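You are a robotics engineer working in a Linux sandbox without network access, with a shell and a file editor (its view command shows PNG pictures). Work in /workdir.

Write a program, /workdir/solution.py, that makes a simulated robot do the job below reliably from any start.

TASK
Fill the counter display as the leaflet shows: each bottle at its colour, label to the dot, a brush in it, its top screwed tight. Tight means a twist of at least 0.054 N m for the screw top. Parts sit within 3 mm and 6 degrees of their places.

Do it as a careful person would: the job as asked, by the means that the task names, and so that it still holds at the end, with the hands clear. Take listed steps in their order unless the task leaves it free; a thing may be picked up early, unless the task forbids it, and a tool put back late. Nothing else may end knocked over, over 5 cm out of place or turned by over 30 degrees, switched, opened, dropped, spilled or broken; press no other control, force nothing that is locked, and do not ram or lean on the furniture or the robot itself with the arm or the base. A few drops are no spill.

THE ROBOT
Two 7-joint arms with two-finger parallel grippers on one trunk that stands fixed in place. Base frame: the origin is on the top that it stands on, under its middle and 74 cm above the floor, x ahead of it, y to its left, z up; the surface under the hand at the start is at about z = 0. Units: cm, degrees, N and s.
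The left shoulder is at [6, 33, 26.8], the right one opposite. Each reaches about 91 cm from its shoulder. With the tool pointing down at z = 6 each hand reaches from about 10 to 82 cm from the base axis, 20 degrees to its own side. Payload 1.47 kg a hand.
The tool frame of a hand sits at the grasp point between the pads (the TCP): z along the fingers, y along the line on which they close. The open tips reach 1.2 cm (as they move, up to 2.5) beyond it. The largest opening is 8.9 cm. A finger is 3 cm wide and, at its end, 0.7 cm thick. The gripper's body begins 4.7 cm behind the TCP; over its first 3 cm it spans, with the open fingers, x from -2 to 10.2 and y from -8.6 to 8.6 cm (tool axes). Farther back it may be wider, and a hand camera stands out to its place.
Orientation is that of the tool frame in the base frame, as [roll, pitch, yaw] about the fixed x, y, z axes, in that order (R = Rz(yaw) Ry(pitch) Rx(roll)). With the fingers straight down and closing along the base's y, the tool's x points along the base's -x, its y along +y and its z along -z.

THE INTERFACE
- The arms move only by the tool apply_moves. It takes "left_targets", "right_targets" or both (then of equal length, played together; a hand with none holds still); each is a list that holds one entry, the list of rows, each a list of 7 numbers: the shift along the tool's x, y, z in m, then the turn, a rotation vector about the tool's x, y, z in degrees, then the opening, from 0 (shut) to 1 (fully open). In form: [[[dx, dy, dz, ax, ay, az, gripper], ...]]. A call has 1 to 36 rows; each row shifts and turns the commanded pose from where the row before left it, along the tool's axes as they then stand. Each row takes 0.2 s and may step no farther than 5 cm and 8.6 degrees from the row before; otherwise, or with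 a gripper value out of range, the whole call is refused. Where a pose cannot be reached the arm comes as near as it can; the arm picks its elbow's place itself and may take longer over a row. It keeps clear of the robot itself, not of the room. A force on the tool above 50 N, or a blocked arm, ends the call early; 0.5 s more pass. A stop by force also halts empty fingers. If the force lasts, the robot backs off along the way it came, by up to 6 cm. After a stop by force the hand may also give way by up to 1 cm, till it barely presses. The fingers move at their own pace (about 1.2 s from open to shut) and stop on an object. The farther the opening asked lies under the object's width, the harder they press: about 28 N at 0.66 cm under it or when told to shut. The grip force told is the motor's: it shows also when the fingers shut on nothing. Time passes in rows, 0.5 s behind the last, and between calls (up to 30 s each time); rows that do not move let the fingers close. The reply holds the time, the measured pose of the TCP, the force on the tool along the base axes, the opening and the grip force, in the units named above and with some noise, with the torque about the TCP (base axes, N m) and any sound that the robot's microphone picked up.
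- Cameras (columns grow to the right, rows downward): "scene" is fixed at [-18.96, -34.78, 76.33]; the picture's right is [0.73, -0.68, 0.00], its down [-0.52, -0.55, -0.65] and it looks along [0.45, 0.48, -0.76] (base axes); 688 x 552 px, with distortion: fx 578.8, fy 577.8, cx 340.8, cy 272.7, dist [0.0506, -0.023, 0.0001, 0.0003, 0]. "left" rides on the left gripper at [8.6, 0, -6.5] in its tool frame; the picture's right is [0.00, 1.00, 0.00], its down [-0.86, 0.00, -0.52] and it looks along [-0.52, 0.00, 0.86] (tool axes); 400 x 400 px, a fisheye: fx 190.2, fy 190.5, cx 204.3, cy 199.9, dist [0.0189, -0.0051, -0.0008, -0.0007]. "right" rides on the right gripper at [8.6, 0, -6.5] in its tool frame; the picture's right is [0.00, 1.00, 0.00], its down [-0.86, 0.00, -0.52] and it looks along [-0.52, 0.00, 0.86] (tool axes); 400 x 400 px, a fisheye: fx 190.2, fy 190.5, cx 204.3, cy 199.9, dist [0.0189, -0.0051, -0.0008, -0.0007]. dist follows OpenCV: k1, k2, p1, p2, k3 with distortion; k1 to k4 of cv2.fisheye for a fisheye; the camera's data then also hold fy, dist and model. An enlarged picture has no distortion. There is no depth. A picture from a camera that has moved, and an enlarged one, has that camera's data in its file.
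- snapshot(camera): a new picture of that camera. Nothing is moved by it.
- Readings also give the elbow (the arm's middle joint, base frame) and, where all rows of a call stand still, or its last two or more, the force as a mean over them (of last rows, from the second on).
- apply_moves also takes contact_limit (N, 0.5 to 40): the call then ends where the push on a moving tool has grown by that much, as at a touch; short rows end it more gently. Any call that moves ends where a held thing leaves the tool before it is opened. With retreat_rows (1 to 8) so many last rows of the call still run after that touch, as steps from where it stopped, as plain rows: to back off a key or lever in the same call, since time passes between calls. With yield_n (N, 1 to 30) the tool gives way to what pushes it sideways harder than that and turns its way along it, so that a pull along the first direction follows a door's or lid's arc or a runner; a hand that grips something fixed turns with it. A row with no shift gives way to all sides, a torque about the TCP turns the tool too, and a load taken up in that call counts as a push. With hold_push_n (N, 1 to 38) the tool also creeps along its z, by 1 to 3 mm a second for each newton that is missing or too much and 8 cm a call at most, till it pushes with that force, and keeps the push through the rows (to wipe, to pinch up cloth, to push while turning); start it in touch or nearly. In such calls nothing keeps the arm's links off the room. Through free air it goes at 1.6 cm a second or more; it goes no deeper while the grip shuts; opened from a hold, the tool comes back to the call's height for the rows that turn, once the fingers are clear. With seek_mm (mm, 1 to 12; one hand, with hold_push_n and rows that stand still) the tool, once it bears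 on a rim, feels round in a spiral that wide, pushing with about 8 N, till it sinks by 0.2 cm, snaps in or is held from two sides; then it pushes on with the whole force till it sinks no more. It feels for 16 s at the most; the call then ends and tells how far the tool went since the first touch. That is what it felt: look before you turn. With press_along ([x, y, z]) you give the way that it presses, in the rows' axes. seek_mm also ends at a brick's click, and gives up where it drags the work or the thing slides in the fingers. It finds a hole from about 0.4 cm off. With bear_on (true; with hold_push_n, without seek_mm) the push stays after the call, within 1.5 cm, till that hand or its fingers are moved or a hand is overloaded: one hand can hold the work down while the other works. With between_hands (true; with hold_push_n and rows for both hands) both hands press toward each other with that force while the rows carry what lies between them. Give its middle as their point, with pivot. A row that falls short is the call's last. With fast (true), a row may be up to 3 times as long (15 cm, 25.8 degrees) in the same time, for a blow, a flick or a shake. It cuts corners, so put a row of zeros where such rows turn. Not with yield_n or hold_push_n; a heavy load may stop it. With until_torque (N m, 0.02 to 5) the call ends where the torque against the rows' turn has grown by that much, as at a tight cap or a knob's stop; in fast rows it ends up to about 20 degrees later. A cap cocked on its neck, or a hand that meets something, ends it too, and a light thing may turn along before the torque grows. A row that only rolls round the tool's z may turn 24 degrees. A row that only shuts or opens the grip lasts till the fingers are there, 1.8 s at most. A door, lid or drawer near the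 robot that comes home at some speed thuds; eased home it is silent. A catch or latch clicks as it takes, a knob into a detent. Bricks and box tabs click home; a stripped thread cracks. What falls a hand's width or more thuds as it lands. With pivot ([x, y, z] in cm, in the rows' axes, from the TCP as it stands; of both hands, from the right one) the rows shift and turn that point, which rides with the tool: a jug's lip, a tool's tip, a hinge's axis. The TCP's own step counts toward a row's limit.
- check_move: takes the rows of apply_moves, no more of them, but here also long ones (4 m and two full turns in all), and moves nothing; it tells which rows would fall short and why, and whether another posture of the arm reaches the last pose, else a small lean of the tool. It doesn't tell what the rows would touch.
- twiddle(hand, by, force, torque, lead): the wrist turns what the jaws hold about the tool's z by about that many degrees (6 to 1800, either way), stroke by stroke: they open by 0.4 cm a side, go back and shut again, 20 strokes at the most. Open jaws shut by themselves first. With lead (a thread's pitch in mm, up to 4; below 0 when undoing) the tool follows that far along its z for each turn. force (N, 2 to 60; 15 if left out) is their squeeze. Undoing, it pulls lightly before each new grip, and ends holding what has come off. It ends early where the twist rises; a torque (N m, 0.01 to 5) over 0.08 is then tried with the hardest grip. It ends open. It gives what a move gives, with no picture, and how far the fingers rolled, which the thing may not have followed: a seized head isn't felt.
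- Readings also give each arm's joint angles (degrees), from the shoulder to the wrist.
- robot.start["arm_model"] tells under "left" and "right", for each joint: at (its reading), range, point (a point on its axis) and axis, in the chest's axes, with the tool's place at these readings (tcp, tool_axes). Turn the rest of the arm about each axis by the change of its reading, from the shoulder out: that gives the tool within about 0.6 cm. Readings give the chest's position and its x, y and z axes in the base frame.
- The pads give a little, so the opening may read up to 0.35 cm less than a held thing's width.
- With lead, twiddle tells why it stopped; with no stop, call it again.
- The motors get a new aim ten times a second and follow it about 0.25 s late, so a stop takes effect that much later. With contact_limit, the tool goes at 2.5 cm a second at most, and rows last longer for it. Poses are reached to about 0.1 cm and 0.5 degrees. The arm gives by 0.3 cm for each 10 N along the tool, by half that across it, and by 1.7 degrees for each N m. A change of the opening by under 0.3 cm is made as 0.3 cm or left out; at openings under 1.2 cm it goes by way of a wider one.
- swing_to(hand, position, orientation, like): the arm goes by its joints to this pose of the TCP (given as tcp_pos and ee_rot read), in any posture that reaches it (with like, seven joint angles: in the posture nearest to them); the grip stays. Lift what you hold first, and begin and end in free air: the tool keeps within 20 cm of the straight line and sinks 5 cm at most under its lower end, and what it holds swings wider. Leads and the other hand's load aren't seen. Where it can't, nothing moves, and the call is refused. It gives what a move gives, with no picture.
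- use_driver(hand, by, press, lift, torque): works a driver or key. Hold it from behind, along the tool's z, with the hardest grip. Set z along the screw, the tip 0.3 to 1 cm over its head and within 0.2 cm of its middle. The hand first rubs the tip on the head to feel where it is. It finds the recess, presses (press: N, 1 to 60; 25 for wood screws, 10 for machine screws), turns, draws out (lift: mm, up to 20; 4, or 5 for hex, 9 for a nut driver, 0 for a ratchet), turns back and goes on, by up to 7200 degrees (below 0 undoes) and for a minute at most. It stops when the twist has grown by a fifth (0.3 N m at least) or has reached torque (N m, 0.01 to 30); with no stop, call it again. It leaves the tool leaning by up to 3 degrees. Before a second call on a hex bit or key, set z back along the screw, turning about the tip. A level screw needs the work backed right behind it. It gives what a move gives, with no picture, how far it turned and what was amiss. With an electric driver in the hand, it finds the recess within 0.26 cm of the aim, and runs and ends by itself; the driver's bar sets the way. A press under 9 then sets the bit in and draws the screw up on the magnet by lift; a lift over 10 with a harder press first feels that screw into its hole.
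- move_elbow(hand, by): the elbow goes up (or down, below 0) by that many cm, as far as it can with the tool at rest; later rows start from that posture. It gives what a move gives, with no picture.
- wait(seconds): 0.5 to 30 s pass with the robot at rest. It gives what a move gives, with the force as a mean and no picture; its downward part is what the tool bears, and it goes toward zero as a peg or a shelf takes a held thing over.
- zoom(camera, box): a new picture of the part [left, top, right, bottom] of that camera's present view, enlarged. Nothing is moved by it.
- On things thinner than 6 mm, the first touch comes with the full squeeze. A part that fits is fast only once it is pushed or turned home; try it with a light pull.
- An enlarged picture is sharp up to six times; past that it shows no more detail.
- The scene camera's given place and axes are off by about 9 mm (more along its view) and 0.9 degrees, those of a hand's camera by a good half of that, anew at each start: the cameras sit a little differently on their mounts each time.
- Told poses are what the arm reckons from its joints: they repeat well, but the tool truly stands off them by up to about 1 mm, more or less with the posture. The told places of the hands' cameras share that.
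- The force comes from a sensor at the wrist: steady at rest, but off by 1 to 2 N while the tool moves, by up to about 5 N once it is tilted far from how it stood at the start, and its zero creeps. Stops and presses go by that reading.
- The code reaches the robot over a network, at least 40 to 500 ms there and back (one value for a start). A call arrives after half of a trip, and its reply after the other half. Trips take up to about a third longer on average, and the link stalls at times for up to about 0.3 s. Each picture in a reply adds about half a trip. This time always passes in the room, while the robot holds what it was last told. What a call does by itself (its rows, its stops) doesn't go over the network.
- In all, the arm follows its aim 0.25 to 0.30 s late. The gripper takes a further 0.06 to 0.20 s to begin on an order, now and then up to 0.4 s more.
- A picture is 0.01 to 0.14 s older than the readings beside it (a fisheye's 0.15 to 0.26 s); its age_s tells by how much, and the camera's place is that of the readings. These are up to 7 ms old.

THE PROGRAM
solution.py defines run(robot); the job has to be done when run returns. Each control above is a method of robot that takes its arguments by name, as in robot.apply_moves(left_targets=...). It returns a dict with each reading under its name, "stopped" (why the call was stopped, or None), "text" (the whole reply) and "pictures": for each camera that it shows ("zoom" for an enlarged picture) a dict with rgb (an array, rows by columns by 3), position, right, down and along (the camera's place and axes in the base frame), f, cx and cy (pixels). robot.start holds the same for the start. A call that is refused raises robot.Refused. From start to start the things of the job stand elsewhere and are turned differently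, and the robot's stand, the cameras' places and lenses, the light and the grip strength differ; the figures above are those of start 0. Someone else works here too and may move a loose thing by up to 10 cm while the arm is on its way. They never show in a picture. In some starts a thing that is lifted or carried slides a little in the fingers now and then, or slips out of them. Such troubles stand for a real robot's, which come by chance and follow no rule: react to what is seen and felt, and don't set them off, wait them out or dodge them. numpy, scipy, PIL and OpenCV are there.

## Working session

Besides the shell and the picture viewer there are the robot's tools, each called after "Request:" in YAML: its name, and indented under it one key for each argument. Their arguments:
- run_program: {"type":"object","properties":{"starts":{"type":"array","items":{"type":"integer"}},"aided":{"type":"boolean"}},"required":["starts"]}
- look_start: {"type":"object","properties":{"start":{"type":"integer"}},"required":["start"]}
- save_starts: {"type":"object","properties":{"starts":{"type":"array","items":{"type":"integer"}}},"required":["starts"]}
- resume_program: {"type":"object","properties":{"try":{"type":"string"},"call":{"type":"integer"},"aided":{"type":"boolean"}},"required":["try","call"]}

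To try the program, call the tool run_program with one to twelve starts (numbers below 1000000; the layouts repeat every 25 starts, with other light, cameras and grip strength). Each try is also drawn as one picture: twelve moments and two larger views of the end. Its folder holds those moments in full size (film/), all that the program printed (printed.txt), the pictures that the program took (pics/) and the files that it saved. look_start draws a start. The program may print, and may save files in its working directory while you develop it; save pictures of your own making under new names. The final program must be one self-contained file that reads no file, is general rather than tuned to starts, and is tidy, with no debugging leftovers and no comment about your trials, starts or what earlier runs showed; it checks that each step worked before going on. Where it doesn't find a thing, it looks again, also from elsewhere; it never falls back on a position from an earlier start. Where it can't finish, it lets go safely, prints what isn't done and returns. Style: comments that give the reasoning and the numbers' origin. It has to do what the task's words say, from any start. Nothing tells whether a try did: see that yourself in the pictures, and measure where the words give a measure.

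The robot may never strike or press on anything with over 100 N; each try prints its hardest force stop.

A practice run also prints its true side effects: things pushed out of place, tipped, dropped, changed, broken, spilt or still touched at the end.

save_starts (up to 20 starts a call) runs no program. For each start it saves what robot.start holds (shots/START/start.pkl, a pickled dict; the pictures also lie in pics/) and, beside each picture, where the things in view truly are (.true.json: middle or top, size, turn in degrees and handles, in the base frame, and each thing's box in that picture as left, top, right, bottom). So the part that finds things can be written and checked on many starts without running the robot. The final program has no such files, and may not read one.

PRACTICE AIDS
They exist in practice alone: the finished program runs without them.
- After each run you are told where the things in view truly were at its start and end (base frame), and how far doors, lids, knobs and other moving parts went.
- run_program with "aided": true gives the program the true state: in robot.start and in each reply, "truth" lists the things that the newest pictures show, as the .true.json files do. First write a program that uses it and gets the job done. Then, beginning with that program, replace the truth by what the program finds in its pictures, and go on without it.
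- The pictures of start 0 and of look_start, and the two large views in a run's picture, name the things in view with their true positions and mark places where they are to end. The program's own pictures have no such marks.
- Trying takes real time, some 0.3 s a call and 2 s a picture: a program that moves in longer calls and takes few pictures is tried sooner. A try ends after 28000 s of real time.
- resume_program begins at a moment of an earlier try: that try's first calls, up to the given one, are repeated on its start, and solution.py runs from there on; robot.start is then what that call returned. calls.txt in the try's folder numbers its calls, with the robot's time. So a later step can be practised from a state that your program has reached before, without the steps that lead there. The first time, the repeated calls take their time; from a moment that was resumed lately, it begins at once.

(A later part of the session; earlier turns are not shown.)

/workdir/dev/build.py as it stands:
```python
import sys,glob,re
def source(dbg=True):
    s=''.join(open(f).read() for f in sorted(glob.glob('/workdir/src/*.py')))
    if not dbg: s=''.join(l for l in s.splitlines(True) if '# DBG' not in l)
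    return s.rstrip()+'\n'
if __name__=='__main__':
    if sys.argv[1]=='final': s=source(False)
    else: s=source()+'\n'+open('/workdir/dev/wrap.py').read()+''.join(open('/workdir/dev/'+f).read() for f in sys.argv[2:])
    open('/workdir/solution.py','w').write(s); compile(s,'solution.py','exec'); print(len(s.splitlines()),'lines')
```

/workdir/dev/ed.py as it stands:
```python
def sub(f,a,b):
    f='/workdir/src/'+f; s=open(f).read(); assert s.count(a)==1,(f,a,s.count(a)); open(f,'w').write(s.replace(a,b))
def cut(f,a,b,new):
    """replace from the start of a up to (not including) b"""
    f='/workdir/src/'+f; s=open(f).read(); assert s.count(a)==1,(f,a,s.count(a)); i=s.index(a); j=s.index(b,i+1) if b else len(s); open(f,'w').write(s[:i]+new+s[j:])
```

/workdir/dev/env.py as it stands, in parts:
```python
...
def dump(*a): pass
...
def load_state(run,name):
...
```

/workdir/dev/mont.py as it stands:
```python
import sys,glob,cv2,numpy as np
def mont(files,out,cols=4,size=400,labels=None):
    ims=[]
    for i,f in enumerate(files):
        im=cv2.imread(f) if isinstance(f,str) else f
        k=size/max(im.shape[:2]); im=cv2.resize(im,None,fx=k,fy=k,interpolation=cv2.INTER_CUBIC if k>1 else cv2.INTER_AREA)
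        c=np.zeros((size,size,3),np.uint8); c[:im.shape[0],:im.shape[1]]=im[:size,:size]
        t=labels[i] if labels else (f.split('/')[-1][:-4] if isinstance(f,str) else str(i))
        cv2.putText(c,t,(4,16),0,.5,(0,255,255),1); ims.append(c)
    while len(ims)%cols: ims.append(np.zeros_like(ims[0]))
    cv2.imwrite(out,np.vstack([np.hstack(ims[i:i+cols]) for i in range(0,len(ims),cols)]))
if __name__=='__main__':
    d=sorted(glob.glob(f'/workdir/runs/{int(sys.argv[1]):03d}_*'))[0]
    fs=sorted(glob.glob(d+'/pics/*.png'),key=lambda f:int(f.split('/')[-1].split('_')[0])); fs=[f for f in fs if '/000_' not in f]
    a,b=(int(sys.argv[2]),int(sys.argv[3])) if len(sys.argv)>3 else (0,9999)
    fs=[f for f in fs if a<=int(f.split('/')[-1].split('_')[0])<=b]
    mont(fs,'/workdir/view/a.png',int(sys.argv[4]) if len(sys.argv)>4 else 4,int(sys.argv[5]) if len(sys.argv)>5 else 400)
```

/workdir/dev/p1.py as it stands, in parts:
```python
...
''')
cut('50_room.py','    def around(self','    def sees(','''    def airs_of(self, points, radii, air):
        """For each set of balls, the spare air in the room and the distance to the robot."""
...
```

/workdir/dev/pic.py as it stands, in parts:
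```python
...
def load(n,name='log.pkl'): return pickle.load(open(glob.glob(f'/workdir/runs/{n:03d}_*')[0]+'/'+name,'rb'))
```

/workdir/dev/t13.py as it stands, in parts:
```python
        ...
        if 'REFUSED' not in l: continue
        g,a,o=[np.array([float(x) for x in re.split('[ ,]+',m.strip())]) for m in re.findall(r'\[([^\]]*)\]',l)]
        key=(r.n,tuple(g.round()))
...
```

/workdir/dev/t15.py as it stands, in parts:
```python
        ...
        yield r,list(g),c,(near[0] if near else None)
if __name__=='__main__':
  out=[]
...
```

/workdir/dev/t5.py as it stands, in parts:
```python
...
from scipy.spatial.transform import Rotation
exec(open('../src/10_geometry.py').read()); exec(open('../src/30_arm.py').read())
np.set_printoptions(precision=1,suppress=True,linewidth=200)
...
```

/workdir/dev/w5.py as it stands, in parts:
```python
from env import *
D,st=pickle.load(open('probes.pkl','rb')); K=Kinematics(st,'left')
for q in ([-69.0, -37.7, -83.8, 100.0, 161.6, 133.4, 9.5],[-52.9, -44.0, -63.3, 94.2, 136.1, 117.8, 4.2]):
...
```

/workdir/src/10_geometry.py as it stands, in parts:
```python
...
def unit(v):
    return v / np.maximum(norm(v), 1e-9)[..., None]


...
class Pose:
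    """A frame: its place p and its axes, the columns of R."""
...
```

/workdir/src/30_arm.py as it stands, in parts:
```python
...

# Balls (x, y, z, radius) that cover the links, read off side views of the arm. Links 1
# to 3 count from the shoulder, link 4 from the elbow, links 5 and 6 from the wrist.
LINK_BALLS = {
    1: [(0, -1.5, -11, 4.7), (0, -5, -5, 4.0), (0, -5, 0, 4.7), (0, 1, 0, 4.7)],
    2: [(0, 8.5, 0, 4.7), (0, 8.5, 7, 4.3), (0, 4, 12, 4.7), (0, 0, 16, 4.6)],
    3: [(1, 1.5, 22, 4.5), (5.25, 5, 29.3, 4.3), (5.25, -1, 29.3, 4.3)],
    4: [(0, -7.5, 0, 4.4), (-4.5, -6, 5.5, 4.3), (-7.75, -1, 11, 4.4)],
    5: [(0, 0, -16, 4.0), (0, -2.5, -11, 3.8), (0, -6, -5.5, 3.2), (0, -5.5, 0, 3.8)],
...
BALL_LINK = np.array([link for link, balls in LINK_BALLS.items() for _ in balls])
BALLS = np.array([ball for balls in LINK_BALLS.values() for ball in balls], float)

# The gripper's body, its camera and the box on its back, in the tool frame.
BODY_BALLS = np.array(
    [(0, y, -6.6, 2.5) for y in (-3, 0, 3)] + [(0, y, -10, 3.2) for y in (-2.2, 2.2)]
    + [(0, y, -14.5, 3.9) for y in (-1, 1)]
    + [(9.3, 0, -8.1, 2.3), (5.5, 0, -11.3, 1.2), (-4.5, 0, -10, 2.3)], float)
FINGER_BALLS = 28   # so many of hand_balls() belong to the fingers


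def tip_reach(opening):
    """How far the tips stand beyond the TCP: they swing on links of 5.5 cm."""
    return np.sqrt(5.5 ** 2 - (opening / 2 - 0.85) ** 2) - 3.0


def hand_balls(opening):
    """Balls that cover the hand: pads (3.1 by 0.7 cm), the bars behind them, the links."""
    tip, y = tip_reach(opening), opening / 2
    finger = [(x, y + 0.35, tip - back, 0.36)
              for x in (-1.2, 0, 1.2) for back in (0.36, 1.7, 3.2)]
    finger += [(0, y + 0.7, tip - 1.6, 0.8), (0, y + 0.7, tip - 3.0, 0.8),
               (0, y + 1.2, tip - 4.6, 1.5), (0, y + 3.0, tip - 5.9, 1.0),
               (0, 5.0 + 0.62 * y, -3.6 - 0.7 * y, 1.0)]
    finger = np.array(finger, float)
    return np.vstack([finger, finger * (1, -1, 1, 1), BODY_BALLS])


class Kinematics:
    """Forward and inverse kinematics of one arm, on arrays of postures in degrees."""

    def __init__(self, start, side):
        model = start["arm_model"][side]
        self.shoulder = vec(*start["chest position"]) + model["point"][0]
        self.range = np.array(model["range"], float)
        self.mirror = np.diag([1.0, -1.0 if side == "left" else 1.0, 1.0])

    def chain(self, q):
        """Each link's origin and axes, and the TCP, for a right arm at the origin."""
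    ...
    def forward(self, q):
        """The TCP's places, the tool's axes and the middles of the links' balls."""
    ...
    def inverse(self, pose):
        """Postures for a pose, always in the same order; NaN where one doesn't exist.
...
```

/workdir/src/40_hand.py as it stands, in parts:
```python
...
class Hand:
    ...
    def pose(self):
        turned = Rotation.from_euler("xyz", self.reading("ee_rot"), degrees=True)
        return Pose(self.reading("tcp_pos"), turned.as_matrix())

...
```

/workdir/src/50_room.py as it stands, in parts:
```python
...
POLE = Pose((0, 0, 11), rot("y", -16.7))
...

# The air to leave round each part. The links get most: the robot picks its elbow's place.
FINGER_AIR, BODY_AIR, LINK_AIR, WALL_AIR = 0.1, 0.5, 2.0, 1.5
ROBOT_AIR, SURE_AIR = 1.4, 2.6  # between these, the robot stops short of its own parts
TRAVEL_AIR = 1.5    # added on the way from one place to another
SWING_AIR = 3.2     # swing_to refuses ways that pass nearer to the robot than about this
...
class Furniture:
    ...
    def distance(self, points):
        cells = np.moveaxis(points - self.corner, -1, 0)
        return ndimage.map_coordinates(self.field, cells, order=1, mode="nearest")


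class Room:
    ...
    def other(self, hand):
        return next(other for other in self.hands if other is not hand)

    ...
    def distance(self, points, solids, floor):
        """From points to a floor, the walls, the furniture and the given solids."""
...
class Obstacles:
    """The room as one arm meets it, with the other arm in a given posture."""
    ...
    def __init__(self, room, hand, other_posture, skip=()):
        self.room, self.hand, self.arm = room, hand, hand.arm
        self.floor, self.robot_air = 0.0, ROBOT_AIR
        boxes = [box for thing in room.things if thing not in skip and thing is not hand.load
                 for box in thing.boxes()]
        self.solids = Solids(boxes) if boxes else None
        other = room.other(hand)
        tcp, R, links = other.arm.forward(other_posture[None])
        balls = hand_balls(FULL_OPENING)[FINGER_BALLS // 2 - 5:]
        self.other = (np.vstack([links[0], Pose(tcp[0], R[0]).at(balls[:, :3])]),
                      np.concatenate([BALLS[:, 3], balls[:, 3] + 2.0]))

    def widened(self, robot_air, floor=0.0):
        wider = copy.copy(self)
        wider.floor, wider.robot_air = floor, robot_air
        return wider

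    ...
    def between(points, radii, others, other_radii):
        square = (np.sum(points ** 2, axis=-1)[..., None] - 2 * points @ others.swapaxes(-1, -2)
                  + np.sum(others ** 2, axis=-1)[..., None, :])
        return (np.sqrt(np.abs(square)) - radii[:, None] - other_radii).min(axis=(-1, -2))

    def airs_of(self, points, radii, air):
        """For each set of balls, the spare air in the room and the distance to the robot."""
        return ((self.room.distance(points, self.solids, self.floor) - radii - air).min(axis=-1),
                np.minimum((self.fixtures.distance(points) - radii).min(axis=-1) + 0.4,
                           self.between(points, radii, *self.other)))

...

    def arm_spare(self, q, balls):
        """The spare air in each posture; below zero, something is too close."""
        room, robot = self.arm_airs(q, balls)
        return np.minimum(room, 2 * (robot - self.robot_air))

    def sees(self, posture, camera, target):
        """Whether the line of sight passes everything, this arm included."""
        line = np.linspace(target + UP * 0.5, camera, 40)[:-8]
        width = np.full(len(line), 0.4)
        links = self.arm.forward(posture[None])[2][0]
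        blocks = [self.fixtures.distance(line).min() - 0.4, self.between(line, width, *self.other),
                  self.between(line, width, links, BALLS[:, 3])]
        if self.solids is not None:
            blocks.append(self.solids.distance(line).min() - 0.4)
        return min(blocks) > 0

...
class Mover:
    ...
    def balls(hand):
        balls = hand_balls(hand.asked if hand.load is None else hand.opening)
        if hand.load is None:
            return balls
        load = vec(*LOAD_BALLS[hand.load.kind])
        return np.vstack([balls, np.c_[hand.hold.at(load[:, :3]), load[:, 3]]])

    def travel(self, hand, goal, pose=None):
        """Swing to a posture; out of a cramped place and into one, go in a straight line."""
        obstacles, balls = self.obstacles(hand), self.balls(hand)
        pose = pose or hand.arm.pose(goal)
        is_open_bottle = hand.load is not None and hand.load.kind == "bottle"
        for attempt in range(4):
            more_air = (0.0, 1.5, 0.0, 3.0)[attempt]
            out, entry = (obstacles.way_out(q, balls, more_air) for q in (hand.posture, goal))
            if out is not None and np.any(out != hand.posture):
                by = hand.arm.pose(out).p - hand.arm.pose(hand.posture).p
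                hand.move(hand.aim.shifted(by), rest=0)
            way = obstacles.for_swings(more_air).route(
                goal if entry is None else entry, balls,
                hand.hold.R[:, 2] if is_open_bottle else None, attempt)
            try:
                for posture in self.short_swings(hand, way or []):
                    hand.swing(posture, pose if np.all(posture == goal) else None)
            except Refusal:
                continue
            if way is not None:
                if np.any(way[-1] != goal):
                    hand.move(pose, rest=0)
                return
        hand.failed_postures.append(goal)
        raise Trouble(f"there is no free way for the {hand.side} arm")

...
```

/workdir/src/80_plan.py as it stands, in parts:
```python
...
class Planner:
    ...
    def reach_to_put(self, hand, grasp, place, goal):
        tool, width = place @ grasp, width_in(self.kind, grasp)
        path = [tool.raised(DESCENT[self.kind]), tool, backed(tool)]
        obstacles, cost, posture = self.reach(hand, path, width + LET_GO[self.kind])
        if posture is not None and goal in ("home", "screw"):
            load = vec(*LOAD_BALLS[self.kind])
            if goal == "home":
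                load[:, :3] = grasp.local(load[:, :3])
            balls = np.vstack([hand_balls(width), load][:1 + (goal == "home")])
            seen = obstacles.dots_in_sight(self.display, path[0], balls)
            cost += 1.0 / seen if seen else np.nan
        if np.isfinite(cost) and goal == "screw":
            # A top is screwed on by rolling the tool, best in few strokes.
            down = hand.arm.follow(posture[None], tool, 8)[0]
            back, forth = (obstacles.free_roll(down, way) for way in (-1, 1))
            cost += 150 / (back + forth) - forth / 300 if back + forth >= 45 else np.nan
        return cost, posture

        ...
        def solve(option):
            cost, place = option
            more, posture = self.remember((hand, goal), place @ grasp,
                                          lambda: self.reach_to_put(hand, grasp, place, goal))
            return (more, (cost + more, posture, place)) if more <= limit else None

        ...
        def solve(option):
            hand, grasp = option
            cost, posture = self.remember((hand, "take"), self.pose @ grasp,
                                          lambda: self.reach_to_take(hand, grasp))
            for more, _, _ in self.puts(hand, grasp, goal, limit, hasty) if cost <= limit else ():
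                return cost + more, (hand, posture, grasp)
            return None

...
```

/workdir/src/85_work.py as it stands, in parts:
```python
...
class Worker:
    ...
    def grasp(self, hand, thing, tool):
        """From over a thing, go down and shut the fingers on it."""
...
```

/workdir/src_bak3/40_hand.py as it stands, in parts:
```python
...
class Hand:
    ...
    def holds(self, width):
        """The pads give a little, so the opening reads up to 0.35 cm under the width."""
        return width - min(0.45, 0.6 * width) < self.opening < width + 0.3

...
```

View /workdir/runs/032_start112/film.png

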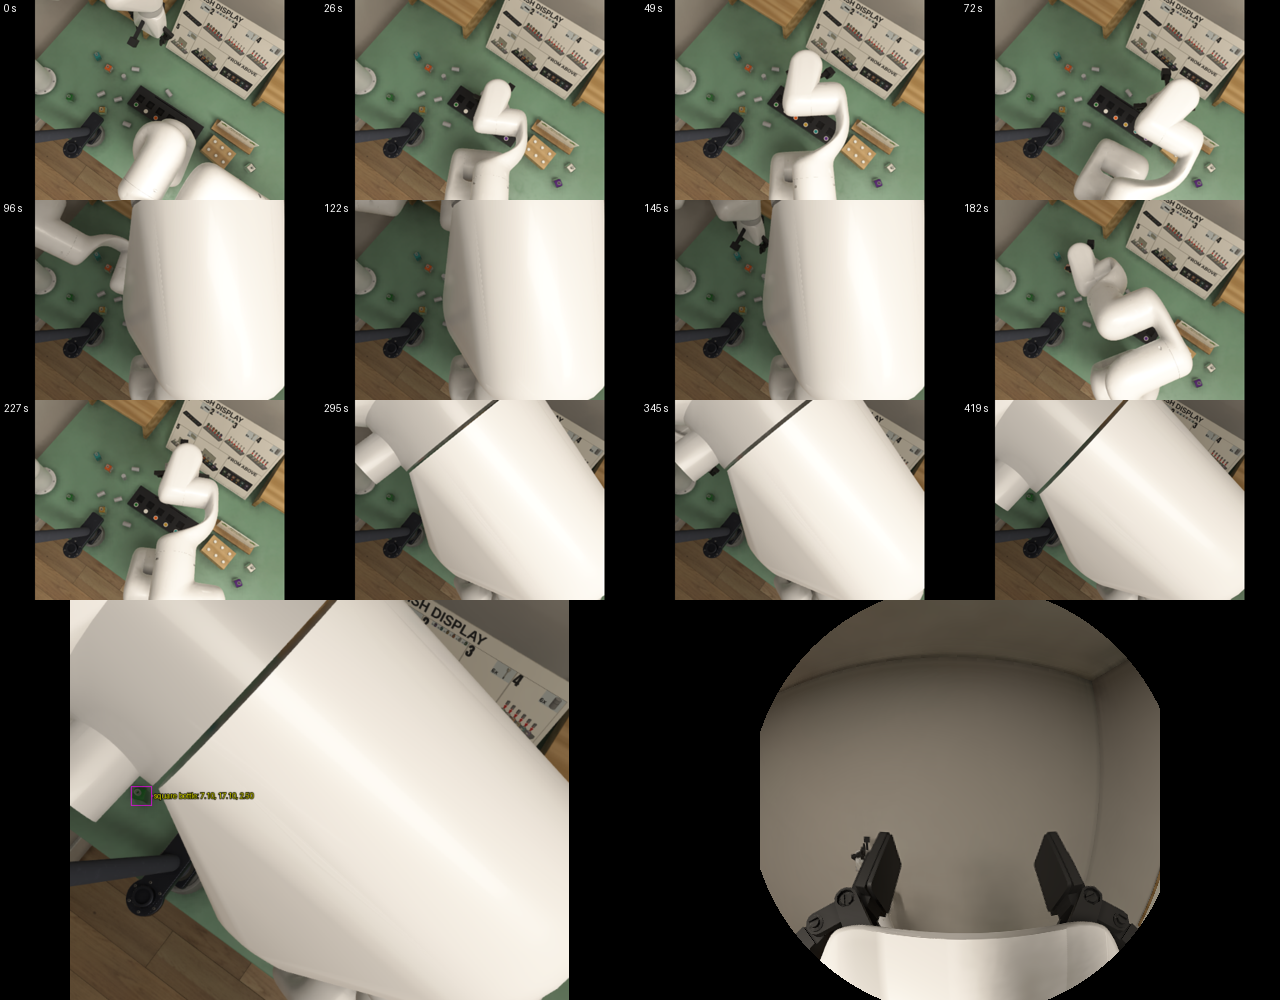

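```bash
cd /workdir/dev; cat > w6.py <<'EOF'
from env import *
import collections
D,st=pickle.load(open('probes.pkl','rb')); K={s:Kinematics(st,s) for s in('left','right')}; O={'left':'right','right':'left'}
# frames: 0 post, 1 own base, 2-7 own links 1-6, 8 tool, 9 other base, 10-15 other links, 16/17 fingers
def frames(side,q,oq,w):
    F=[(np.zeros(3),np.eye(3))]
    for s,qq in ((side,q),(O[side],oq)):
        a=K[s]; L=a.chain(qq[None]); F.append((a.shoulder*(1,1,0),a.mirror))
        F+=[(o[0]@a.mirror+a.shoulder,a.mirror@R[0]) for o,R in L[:6]]
        if s==side: P=a.pose(qq); F.append((P.p,P.R)); T=P
    for sg in (1,-1): F.append((T.at((0,sg*w/2,tip_reach(w))),T.R*(1,sg,1)))
    F.append((T.p,T.R*(1,-1,1)))
    return F
FF=[frames(e['side'],e['q'],e['oq'],e['w']) for e in D]
for F,e in zip(FF,D):   # use the told tool pose
    pass
OR=np.array([[f[0] for f in F] for F in FF]); RR=np.array([[f[1] for f in F] for F in FF])
GROUP=['post','base',1,2,3,4,5,6,'hand','base',1,2,3,4,5,6,'finger','finger','hand']
HANDF=[8,16,17,18]
PAIRS=[(a,b) for a in HANDF for b in (0,1,2,3,4,9,10,11,12)]+[(7,b) for b in (0,1,2,3,4,9,10,11,12,13)]+[(6,b) for b in (0,1,2,3,9,10,11,12,13)]+[(5,b) for b in (0,1,9,10,11,12,13)]+[(4,b) for b in (0,11,12)]
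def flat(M):
    names=[(g,i) for g in M for i in range(len(M[g]))]; X=np.array([M[g][i] for g,i in names],float); idx={g:np.array([k for k,n in enumerate(names) if n[0]==g]) for g in M}; return X,idx
def evaluate(X,idx,sel=slice(None)):
    o,R=OR[sel],RR[sel]; N=len(o); W=[o[:,f,None]+X[idx[g],:3]@R[:,f].swapaxes(1,2) for f,g in enumerate(GROUP)]
    best=np.full(N,99.); who=np.zeros((N,4),int); U=np.zeros((N,3)); n=np.arange(N)
    for a,b in PAIRS:
        ia,ib=idx[GROUP[a]],idx[GROUP[b]]; v=W[a][:,:,None]-W[b][:,None]; d=(np.sqrt((v*v).sum(-1))-X[ia,3][:,None]-X[ib,3]).reshape(N,-1); k=d.argmin(1); m=d[n,k]<best
        best[m]=d[n,k][m]; who[m]=np.c_[np.full(N,a),np.full(N,b),ia[k//len(ib)],ib[k%len(ib)]][m]; U[m]=unit(v.reshape(N,-1,3)[n,k])[m]
    return best,who,U
def fit(M,free,iters=25,reg=0.05,scale=0.3,wt=None,verbose=False):
    X,idx=flat(M); X0=X.copy(); N=len(D); n=np.arange(N); fr=np.zeros(X.shape,bool)
    for g,m in free.items(): fr[idx[g]]=m
    for it in range(iters):
        d,who,U=evaluate(X,idx); J=np.zeros((N,len(X),4))
        J[n,who[:,2],:3]+=np.einsum('ni,nij->nj',U,RR[n,who[:,0]]); J[n,who[:,3],:3]-=np.einsum('ni,nij->nj',U,RR[n,who[:,1]]); J[n,who[:,2],3]-=1; J[n,who[:,3],3]-=1
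        s=max(scale,1.5*0.8**it); w=1/(1+(d/s)**2)*(1 if wt is None else wt); J=J[:,fr]
        A=J.T*w@J; X[fr]-=np.linalg.solve(A+np.eye(len(A))*(reg+1.0),J.T@(w*d)+reg*(X-X0)[fr])*0.8
    d,who,U=evaluate(X,idx); return {g:X[idx[g]] for g in M},d,who
def report(M,d,who,minn=15):
    C=collections.defaultdict(list); real=np.array([e['real'] for e in D])
    for di,w,r in zip(d,who,real): C[(GROUP[w[0]],GROUP[w[1]],'other' if 9<=w[1]<16 else '','R' if r else '')].append(di)
    for k,v in sorted(C.items(),key=lambda kv:-len(kv[1])):
        if len(v)>=minn: print(k,len(v),np.percentile(v,[2,10,50,90,98]).round(1))
    print('all',np.percentile(np.abs(d),[50,80,90,95,99]).round(2))
M0={'post':[(0,0,3.5,4.5),(0,0,8,2.8)]+[tuple(POLE.at((0,0,z)))+(1.7,) for z in range(0,50,4)],
 'base':[(x,y,z,5.5) for x,y in ((2,1),(2,-1),(-3,1),(-3,-1)) for z in (6,)]+[(1,0,10,5.5),(-2,0,10,5.5),(0,0,13,5.5)],
 'hand':[b for b in BODY_BALLS if b[1]>=0]+[(0,4,-2,1.2),(0,6,-4.5,1.2)],
 'finger':[(1,.35,-.6,.6),(-1,.35,-.6,.6),(0,.7,-2.5,1.),(0,1.2,-4.6,1.5)]}
for l,b in LINK_BALLS.items(): M0[l]=list(b)
if __name__=='__main__':
    t=time.time(); M,d,who=fit(M0,{g:True for g in M0},40); report(M,d,who); print(time.time()-t)
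    X,idx=flat(M); cnt=np.bincount(who[:,2:].ravel(),minlength=len(X))
    for g in M: print(g,[(*x.round(1).tolist(),int(c)) for x,c in zip(M[g],cnt[idx[g]])])
    pickle.dump(M,open('keep.pkl','wb'))
EOF
python3 w6.py
```

```text
('finger', 'base', '', '') 1362 [-0.6 -0.3  0.   0.2  0.4]
('finger', 'post', '', '') 1039 [-0.9 -0.5 -0.   0.3  0.4]
('hand', 'post', '', '') 352 [-0.6 -0.3 -0.   0.3  0.6]
('hand', 'base', '', '') 279 [-0.5 -0.3  0.   0.3  0.8]
('finger', 'base', 'other', '') 265 [-0.6 -0.3 -0.   0.3  0.5]
('hand', 1, '', '') 214 [-0.7 -0.4  0.   0.3  1. ]
('hand', 'base', 'other', '') 187 [-1.  -0.4 -0.   0.3  0.6]
(5, 2, '', '') 111 [-0.5 -0.3  0.   0.6  1.1]
('hand', 1, 'other', '') 95 [-0.4 -0.3  0.   0.3  0.8]
('finger', 1, '', 'R') 92 [-0.3 -0.2 -0.   0.1  0.4]
('hand', 1, '', 'R') 74 [-0.5 -0.3  0.   0.4  0.7]
('hand', 1, 'other', 'R') 44 [-0.5 -0.3 -0.   0.4  0.9]
('finger', 1, 'other', 'R') 42 [-0.1 -0.1  0.   0.2  1.1]
('hand', 2, '', '') 34 [-2.7 -1.8 -0.1  0.6  0.8]
(6, 'post', '', '') 20 [-1.  -0.8  0.   0.9  1.4]
('finger', 'base', '', 'R') 15 [-0.2 -0.1  0.1  0.3  0.4]
all [0.14 0.3  0.43 0.61 1.14]
12.932733058929443
post [(0.2, 0.0, 3.4, 4.2, 909), (0.0, -0.0, 8.2, 2.4, 256), (-0.9, 0.0, 12.2, 1.2, 95), (-1.6, 0.0, 15.2, 1.4, 66), (-2.2, 0.1, 18.4, 1.2, 45), (-3.1, -0.2, 21.6, 1.2, 20), (-3.9, 0.0, 24.9, 1.2, 22), (-6.6, 1.2, 30.4, 0.3, 5), (-6.3, 0.9, 34.0, 1.3, 12), (-7.0, 0.6, 38.7, 1.2, 5), (-10.2, 1.2, 41.5, 2.1, 2), (-10.3, 0.0, 45.5, 2.0, 1), (-11.5, 0.0, 49.3, 1.7, 0), (-12.6, 0.0, 53.1, 1.7, 0), (-13.8, 0.0, 57.0, 1.7, 0)]
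base [(1.7, -0.0, 5.8, 6.0, 663), (1.6, -0.0, 6.9, 6.0, 479), (-2.7, 0.2, 6.2, 6.1, 343), (-2.9, -0.2, 7.0, 5.6, 49), (1.1, -0.4, 11.8, 5.4, 133), (-1.1, 0.4, 13.6, 5.5, 194), (1.1, -0.4, 14.8, 5.5, 251)]
hand [(0.0, 0.0, -6.6, 2.5, 0), (0.5, 3.0, -6.1, 3.6, 50), (0.3, 2.4, -8.9, 4.0, 19), (0.8, 1.1, -14.7, 3.9, 4), (9.5, 0.4, -8.3, 2.1, 682), (5.5, 0.0, -11.3, 1.2, 0), (-4.7, 1.0, -8.9, 1.9, 198), (1.5, 2.7, -2.2, 1.3, 21), (-0.0, 6.2, -5.2, 1.7, 319)]
finger [(1.2, 0.4, -0.4, 1.4, 998), (-1.2, 0.4, -0.3, 1.4, 1229), (-0.1, 0.2, -1.7, 2.4, 418), (0.1, 1.8, -6.3, 2.7, 201)]
1 [(0.9, -0.2, -7.6, 5.2, 385), (1.3, -2.4, -4.8, 3.1, 7), (1.4, -1.6, 0.3, 4.9, 147), (-0.3, -0.3, -0.0, 6.1, 64)]
2 [(0.7, 8.3, -0.3, 4.4, 83), (-0.2, 7.0, 7.6, 2.7, 12), (2.4, 3.1, 15.2, 5.9, 80), (0.0, 0.0, 16.0, 4.6, 0)]
3 [(1.0, 1.5, 22.0, 4.5, 0), (4.8, 5.2, 29.5, 4.7, 3), (5.3, -1.0, 29.3, 4.3, 0)]
4 [(0.5, -7.8, 0.8, 4.4, 3), (-4.0, -6.0, 6.2, 1.8, 5), (-7.3, -1.4, 10.9, 3.8, 1)]
5 [(1.0, -0.9, -16.2, 3.3, 93), (-0.2, -1.8, -10.5, 2.0, 5), (2.5, -7.2, -9.3, 0.8, 28), (-0.6, -5.8, 1.6, 2.0, 6)]
6 [(-0.1, 1.6, 0.5, 3.3, 17), (-7.4, 0.3, -1.2, 4.3, 20), (-4.2, 0.5, 2.3, 4.1, 1), (-7.3, -0.1, 5.1, 5.0, 7)]
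```

```bash
cd /workdir/dev; cat > w7.py <<'EOF'
from w6 import *
fing=[(x,0.35,-b,0.36+1) for x in(-1.2,1.2) for b in(.36,1.7)]+[(0,.7,-1.6,1.8),(0,.7,-3.0,1.8),(0,1.2,-4.6,2.5),(0,3.0,-5.9,2.0)]
M1={'post':[(0,0,3.4,4.2),(0,0,8.2,2.4)]+[tuple(POLE.at((0,0,z)))+(1.3,) for z in range(0,50,3)],
 'base':[(1.7,0,6.3,6),(-2.7,0,6.3,6),(1.1,0,13.5,5.5),(-1.1,0,13.5,5.5)],
 'hand':[(*b[:3],b[3]+(1 if abs(b[0])<1 else 0)) for b in BODY_BALLS if b[1]>=0]+[(0,6.1,-4.9,2.0)],'finger':fing}
for l,b in LINK_BALLS.items(): M1[l]=list(b)
M1[1]=[(0,0,-7.6,5.2),(0,0,0,6.1),(0,-5,-5,4),(0,-5,0,4.7)]
free={'hand':[0,0,0,1],'finger':[0,0,0,1],'base':[1,0,1,1],1:True}
free={g:np.array(m,bool) for g,m in free.items()}; free['post']=np.array([[0,0,1,1]]*2+[[0,0,0,0]]*17,bool)
M,d,who=fit(M1,free,30); report(M,d,who,8)
X,idx=flat(M); cnt=np.bincount(who[:,2:].ravel(),minlength=len(X))
for g in ('post','base','hand','finger',1): print(g,[(*x.round(1).tolist(),int(c)) for x,c in zip(M[g],cnt[idx[g]])][:12])
real=np.array([e['real'] for e in D])
for i in np.flatnonzero(real&((who[:,0]<8)|(np.abs(d)>0.9))): print(GROUP[who[i,0]],who[i,2]-idx[GROUP[who[i,0]]][0],GROUP[who[i,1]],who[i,3]-idx[GROUP[who[i,1]]][0],d[i].round(1),D[i]['q'].round(),D[i]['by'])
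EOF
python3 w7.py; grep -h REFUSED ../runs/02[89]*/trace.txt | cut -c1-250 | awk '{$1=""; print}' | cut -c1-60 | sed 's/\[.*//' | sort | uniq -c
```

```text
('finger', 'base', '', '') 1372 [-0.6 -0.3 -0.   0.3  0.5]
('finger', 'post', '', '') 1030 [-0.9 -0.5 -0.   0.3  0.4]
('hand', 'base', '', '') 315 [-0.6 -0.4 -0.   0.5  1.1]
('hand', 'post', '', '') 298 [-0.6 -0.4 -0.   0.5  0.8]
('finger', 'base', 'other', '') 257 [-0.5 -0.3  0.   0.3  0.5]
('hand', 1, '', '') 217 [-0.8 -0.5  0.   0.4  0.9]
('hand', 'base', 'other', '') 183 [-0.9 -0.4  0.   0.5  0.7]
(5, 2, '', '') 123 [-6.  -5.1 -2.1 -0.1  1.3]
('finger', 1, '', 'R') 108 [-0.4 -0.2 -0.   0.2  0.5]
('hand', 1, 'other', '') 106 [-0.8 -0.4  0.   0.4  0.7]
('hand', 1, '', 'R') 75 [-0.7 -0.4 -0.   0.5  0.7]
('hand', 1, 'other', 'R') 47 [-0.5 -0.3  0.1  0.5  0.7]
('finger', 1, 'other', 'R') 41 [-0.3 -0.2 -0.   0.5  1.2]
('hand', 2, '', '') 37 [-3.1 -1.7 -0.1  0.4  0.9]
(5, 1, '', '') 18 [-2.5 -1.2  0.6  1.1  1.3]
(6, 'post', '', '') 16 [-0.8 -0.5  0.6  1.2  1.7]
(4, 'post', '', '') 16 [-4.  -3.2 -1.3 -0.2 -0.1]
('finger', 1, '', '') 14 [-0.7 -0.2  0.   0.4  0.7]
(5, 'post', '', '') 13 [-3.4 -2.9 -0.8  0.1  0.5]
(6, 1, 'other', '') 10 [0.2 0.3 0.4 0.7 0.7]
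all [0.19 0.39 0.58 0.87 3.37]
post [(0.0, 0.0, 3.4, 4.6, 889), (0.0, 0.0, 8.2, 2.7, 226), (0.0, 0.0, 11.0, 1.3, 57), (-0.9, 0.0, 13.9, 1.3, 83), (-1.7, 0.0, 16.7, 1.3, 31), (-2.6, 0.0, 19.6, 1.3, 29), (-3.4, 0.0, 22.5, 1.3, 14), (-4.3, 0.0, 25.4, 1.3, 10), (-5.2, 0.0, 28.2, 1.3, 11), (-6.0, 0.0, 31.1, 1.3, 8), (-6.9, 0.0, 34.0, 1.3, 5), (-7.8, 0.0, 36.9, 1.3, 6)]
base [(1.6, 0.0, 6.4, 6.5, 1163), (-2.5, 0.0, 6.4, 6.6, 385), (1.6, 0.0, 14.2, 5.3, 333), (-0.8, 0.0, 13.3, 6.2, 256)]
hand [(0.0, 0.0, -6.6, 3.8, 1), (0.0, 3.0, -6.6, 3.4, 77), (0.0, 2.2, -10.0, 4.1, 37), (0.0, 1.0, -14.5, 4.0, 7), (9.3, 0.0, -8.1, 2.1, 694), (5.5, 0.0, -11.3, 1.2, 0), (-4.5, 0.0, -10.0, 2.2, 163), (0.0, 6.1, -4.9, 1.3, 305)]
finger [(-1.2, 0.4, -0.4, 1.1, 1214), (-1.2, 0.4, -1.7, 1.2, 191), (1.2, 0.4, -0.4, 1.1, 858), (1.2, 0.4, -1.7, 1.3, 100), (0.0, 0.7, -1.6, 1.7, 227), (0.0, 0.7, -3.0, 1.8, 0), (0.0, 1.2, -4.6, 2.1, 155), (0.0, 3.0, -5.9, 1.4, 94)]
1 [(0.9, -0.2, -7.5, 5.6, 399), (-0.2, -0.4, 0.2, 6.6, 131), (0.6, -3.5, -4.8, 2.6, 3), (1.9, -2.1, -0.2, 4.6, 110)]
hand 4 2 0 1.1 [ 47.  22.  39.  99. -15.  65. -82.] 0.4
finger 6 1 0 1.7 [  57.   19.   29.  102.  -11.   61. -157.] 0.8
finger 0 1 0 0.9 [ 56.  20.  25. 103.  -4.  44. 163.] 0.5
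6 1 post 9 1.0 [119. -14. -17. 145. -14. 106.  -8.] 0.7
hand 4 1 1 1.6 [ 51.  12.  41. 117. -10.  54. -22.] 1.0
hand 1 2 0 0.9 [-24.  44.  98. 150.  -3. 102.  46.] 0.7
finger 0 1 0 1.1 [ 40.  28.  42. 100.   2.  36. 137.] 0.6
6 3 post 8 0.6 [125.  27.  -2. 135.  61. -60. 163.] 0.8
5 0 post 12 1.4 [-34. -86.  67.  89. -82. -85. -22.] 1.0
finger 2 2 0 1.6 [  11.   17.   72.  125.   81.   20. -115.] 0.5
hand 1 1 1 1.0 [ 83. -82.   1. 164.   1.  98. 125.] 0.9
    191  REFUSED swing_to it found no way there; nothing moved 
```

```bash
cd /workdir/dev; cat > e15.py <<'EOF'
from ed import *
cut('30_arm.py','# Balls (x, y, z, radius) that cover the links','LINK_BALLS',
'''# Balls (x, y, z, radius) that cover the links, read off side views of the arm. Links 1
# to 3 count from the shoulder, link 4 from the elbow, links 5 and 6 from the wrist.
''')
sub('30_arm.py',"    1: [(0, -1.5, -11, 4.7), (0, -5, -5, 4.0), (0, -5, 0, 4.7), (0, 1, 0, 4.7)],",
"    1: [(0.9, 0, -7.5, 4.8), (-0.2, -0.4, 0.2, 5.8), (1.9, -2.1, -0.2, 3.8)],")
cut('30_arm.py','BALLS = np.array([ball for','def tip_reach',
'''BALLS = np.array([ball for balls in LINK_BALLS.values() for ball in balls], float)

# The robot keeps clear of itself as if its parts were thicker by a guard, which was
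# measured with check_move. Most parts have the same one.
GUARD = 0.8

# Balls (x, y, z, radius, guard) for the gripper's body, its camera and the box on its back.
BODY_BALLS = np.array(
    [(0, y, -6.6, 2.5, 0.9) for y in (-3, 0, 3)] + [(0, y, -10, 3.2, 0.9) for y in (-2.2, 2.2)]
    + [(0, y, -14.5, 3.9, 0.3) for y in (-1, 1)]
    + [(9.3, 0, -8.1, 2.3, 0), (5.5, 0, -11.3, 1.2, 0), (-4.5, 0, -10, 2.3, 0)], float)
FINGER_BALLS = 28   # so many of hand_balls() belong to the fingers


''')
cut('30_arm.py','    finger = [(x, y + 0.35','class Kinematics',
'''    finger = [(x, y + 0.35, tip - back, 0.36, GUARD)
              for x in (-1.2, 0, 1.2) for back in (0.36, 1.7, 3.2)]
    finger += [(0, y + 0.7, tip - 1.6, 0.8, 0.9), (0, y + 0.7, tip - 3.0, 0.8, 0.9),
               (0, y + 1.2, tip - 4.6, 1.5, 0.6), (0, y + 3.0, tip - 5.9, 1.0, 0.4),
               (0, 5.0 + 0.62 * y, -3.6 - 0.7 * y, 1.0, 0.4)]
    finger = np.array(finger, float)
    return np.vstack([finger, finger * (1, -1, 1, 1, 1), BODY_BALLS])


def with_load(balls, kind, hold):
    """The hand's balls and those of a thing that it holds."""
    load = vec(*LOAD_BALLS[kind])
    return np.vstack([balls, np.c_[hold.at(load[:, :3]), load[:, 3], np.full(len(load), GUARD)]])


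''')
cut('50_room.py','# The air to leave round each part','TRAVEL_AIR = ',
'''# The balls (x, y, z, radius) round the post and the columns that the robot won't enter.
GUARDED = vec((0, 0, 3.4, 4.6), (0, 0, 8.2, 2.7),
              *[(*POLE.at((0, 0, z)), 1.4) for z in range(0, 60, 3)],
              *[(6 + x, y, z, radius) for y in (-33, 33) for x, z, radius
                in ((1.6, 6.4, 6.5), (-2.5, 6.4, 6.6), (1.6, 14.2, 5.3), (-0.8, 13.3, 6.2))])

# The air to leave round each part. The links get most: the robot picks its elbow's place.
FINGER_AIR, BODY_AIR, LINK_AIR, WALL_AIR = 0.1, 0.5, 2.0, 1.5
ROBOT_AIR, SURE_AIR = 0.0, 0.6  # beyond the guards, which are known to about the latter
''')
cut('50_room.py','        self.other = (np.vstack([links[0]','    def widened',
'''        self.other = np.vstack([np.c_[links[0], BALLS[:, 3] + GUARD],
                                np.c_[Pose(tcp[0], R[0]).at(balls[:, :3]), balls[:, 3] + 2.0]])
        self.guarded = np.vstack([GUARDED, self.other])

''')
cut('50_room.py','    def airs_of','    def arm_spare',
'''    def airs_of(self, points, radii, guards, air):
        """For each set of balls, the spare air in the room and toward the robot's guards."""
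        room = np.minimum(self.room.distance(points, self.solids, self.floor) - air,
                          self.fixtures.distance(points) - np.minimum(air, BODY_AIR))
        return ((room - radii).min(axis=-1),
                self.between(points, radii + guards, self.guarded[:, :3], self.guarded[:, 3]))

    def hand_airs(self, tcp, R, balls):
        points = tcp[:, None] + balls[:, :3] @ R.swapaxes(1, 2)
        air = np.full(len(balls), BODY_AIR)
        air[:FINGER_BALLS] = FINGER_AIR
        return (*self.airs_of(points, balls[:, 3], balls[:, 4], air), points)

    def arm_airs(self, q, balls):
        tcp, R, links = self.arm.forward(q)
        *airs, points = self.hand_airs(tcp, R, balls)
        moving, thick = BALL_LINK >= 3, BALLS[:, 3] + GUARD
        room, robot = np.minimum(
            airs, self.airs_of(links[:, moving], BALLS[moving, 3], GUARD, LINK_AIR))
        ends = [(points, balls[:, 3] + balls[:, 4], 4),
                (links[:, BALL_LINK == 6], thick[BALL_LINK == 6], 3),
                (links[:, BALL_LINK == 5], thick[BALL_LINK == 5], 1)]
        for middles, radii, last_link in ends:
            inner = BALL_LINK <= last_link
            robot = np.minimum(robot, self.between(middles, radii, links[:, inner], thick[inner]))
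        return room, robot

''')
sub('50_room.py',"""        blocks = [self.fixtures.distance(line).min() - 0.4, self.between(line, width, *self.other),
""","""        blocks = [self.fixtures.distance(line).min() - 0.4,
                  self.between(line, width, self.other[:, :3], self.other[:, 3] - GUARD),
""")
cut('50_room.py','        if hand.load is None:\n            return balls','    def travel',
'''        return balls if hand.load is None else with_load(balls, hand.load.kind, hand.hold)

''')
cut('80_plan.py','            load = vec(*LOAD_BALLS','            seen = obstacles',
'''            balls = hand_balls(width)
            if goal == "home":
                balls = with_load(balls, self.kind, grasp.inverse())
''')
EOF
python3 e15.py; cat > w8.py <<'EOF'
from env import *
import re
job=load_state('/workdir/runs/029_start113','seen'); room=job.room; out=[]
for f in sorted(glob.glob('/workdir/runs/02[89]*/trace.txt')):
    for l in open(f):
        if 'REFUSED swing' not in l: continue
        a=re.findall(r'\[([^\]]*)\]',l); like,cur,oth=[vec(*map(float,x.replace(',',' ').split())) for x in a[:3]]
        res=[]
        for h in room.hands:
            o=Obstacles(room,h,oth); q=np.linspace(cur,like,30); rm,rb=o.arm_airs(q,hand_balls(4.0)); t=h.arm.forward(q)[0]
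            res.append((rb.min(),rb[0],rb[-1],t[:,2].min()-min(t[0,2],t[-1,2])))
        out.append((np.array(res).min(axis=0),f[-18:-10],l.split()[0],cur,like,oth))
A=np.array([o[0] for o in out]); print(np.percentile(A[:,0],[0,10,25,50,75,90,100])); print(np.histogram(A[:,0],np.arange(-2,8,.5)))
for o in sorted(out,key=lambda o:-o[0][0])[:60:2]: print(o[1],o[2],o[0],o[3].round(),o[4].round())
EOF
python3 w8.py
```

```text
[-4.64  3.45  5.8   8.62 11.07 12.58 16.91]
(array([ 0,  0,  0,  0,  0,  1,  2,  3,  0,  8,  8, 11,  6,  2,  3,  5, 13, 11,  4]), array([-2. , -1.5, -1. , -0.5,  0. ,  0.5,  1. ,  1.5,  2. ,  2.5,  3. ,  3.5,  4. ,  4.5,  5. ,  5.5,  6. ,  6.5,  7. ,  7.5]))
start118 124 [16.91 23.37 16.91  0.  ] [ 88. -25.   0.  55.   2.  35.  -1.] [ -7. -25.   0.  55.   0.  35.   0.]
start118 124 [16.91 23.37 16.91  0.  ] [ 88. -25.   0.  55.   2.  35.  -1.] [ -7. -25.   0.  55.   0.  35.   0.]
start102 931 [16.78 16.83 17.63 -0.94] [ 62.   5.   9. 126. -30.  70. -43.] [ 76.  15.  -9. 121. -19.  99. 162.]
start102 931 [16.78 16.83 17.63 -0.94] [ 62.   5.   9. 126. -30.  70. -43.] [ 76.  15.  -9. 121. -19.  99. 162.]
start111 159 [14.82 20.41 14.82  0.  ] [ 41. -25.   0.  55.   2.  35.  -1.] [-13. -25.   0.  55.   0.  35.   0.]
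start111 159 [14.82 20.41 14.82  0.  ] [ 41. -25.   0.  55.   2.  35.  -1.] [-13. -25.   0.  55.   0.  35.   0.]
start105 606 [13.64 14.3  14.01  0.  ] [  75.   26. -123.  124.    1.  104.  -36.] [ 70.  -2. -89. 135. -26.  96. -33.]
start117 1018 [13.04 13.04 14.64 -1.58] [ 92.  -4. -13. 137. -40.  57. 122.] [ 61.  18.   0. 115.  -0. 105.   0.]
start117 1018 [13.04 13.04 14.64 -1.58] [ 92.  -4. -13. 137. -40.  57. 122.] [ 61.  18.   0. 115.  -0. 105.   0.]
start110 1295 [12.65 12.65 15.64  0.  ] [ -18.   53.  143.  134. -109.  -76.  -24.] [-33.  60. 120. 133. -94. -63.  -3.]
start116 1680 [12.58 21.5  12.58  0.  ] [ 69.   1.  -7. 132. -39.  56. -62.] [ 86.  16. -10. 133. -58.  69. 147.]
start116 1680 [12.58 21.5  12.58  0.  ] [ 69.   1.  -7. 132. -39.  56. -62.] [ 86.  16. -10. 133. -58.  69. 147.]
start105 1350 [12.45 14.41 12.45  0.  ] [ 11. -25.   0.  55.  -0.  35.   0.] [-28. -25.   0.  55.   0.  35.   0.]
start105 1350 [12.45 14.41 12.45  0.  ] [ 11. -25.   0.  55.  -0.  35.   0.] [-28. -25.   0.  55.   0.  35.   0.]
start110 154 [12.02 21.68 12.02  0.  ] [ 94. -25.   0.  55.   3.  35.  -1.] [  1. -25.   0.  55.   0.  35.   0.]
start110 154 [12.02 21.68 12.02  0.  ] [ 94. -25.   0.  55.   3.  35.  -1.] [  1. -25.   0.  55.   0.  35.   0.]
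start107 643 [11.94 13.81 11.94  0.  ] [ 51. -18.   7.  58.   4.  32.  -2.] [ -0. -25.   0.  55.   0.  35.   0.]
start122 1521 [11.48 11.53 11.48  0.  ] [ 94.   5. -16. 134. -34.  65.  38.] [123.   5. -43. 136. -18.  95. 163.]
start122 1521 [11.48 11.53 11.48  0.  ] [ 94.   5. -16. 134. -34.  65.  38.] [123.   5. -43. 136. -18.  95. 163.]
start116 835 [11.46 18.41 11.46  0.  ] [ 38. -25.   0.  55.   2.  34.  -1.] [-17. -25.   0.  55.   0.  35.   0.]
start116 835 [11.46 18.41 11.46  0.  ] [ 38. -25.   0.  55.   2.  34.  -1.] [-17. -25.   0.  55.   0.  35.   0.]
start117 1018 [11.39 13.04 11.39 -1.62] [ 92.  -4. -13. 137. -40.  57. 122.] [104.  18. -30. 120.  -9. 100. -17.]
start117 1018 [11.39 13.04 11.39 -1.62] [ 92.  -4. -13. 137. -40.  57. 122.] [104.  18. -30. 120.  -9. 100. -17.]
start110 256 [11.29 13.73 11.29 -0.69] [ 32.  17.   9. 133.  78. 116.  92.] [ -3.  31.  39. 143.  74. 121.  61.]
start116 1637 [11.04 12.63 12.23  0.  ] [ 68.   6.  10. 124. -30.  70. -44.] [ 85.  33. -18. 105. -11.  97. 159.]
start116 1637 [11.04 12.63 12.23  0.  ] [ 68.   6.  10. 124. -30.  70. -44.] [ 85.  33. -18. 105. -11.  97. 159.]
start113 211 [10.51 18.68 10.51  0.  ] [-14. -25.  -0.  55.   0.  35.  -0.] [-82. -25.  -0.  55.   0.  35.  -0.]
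start113 211 [10.51 18.68 10.51  0.  ] [-14. -25.  -0.  55.   0.  35.  -0.] [-82. -25.  -0.  55.   0.  35.  -0.]
start110 257 [10.17 10.17 11.17 -0.31] [ 31.  10.  10. 134.  82. 118. 100.] [  4.  30.  33. 151.  98. 128.  88.]
start119 349 [10.03 15.32 10.03  0.  ] [109. -25.   1.  55.   3.  35.  -1.] [ 56. -25.   0.  55.   2.  35.  -1.]
```

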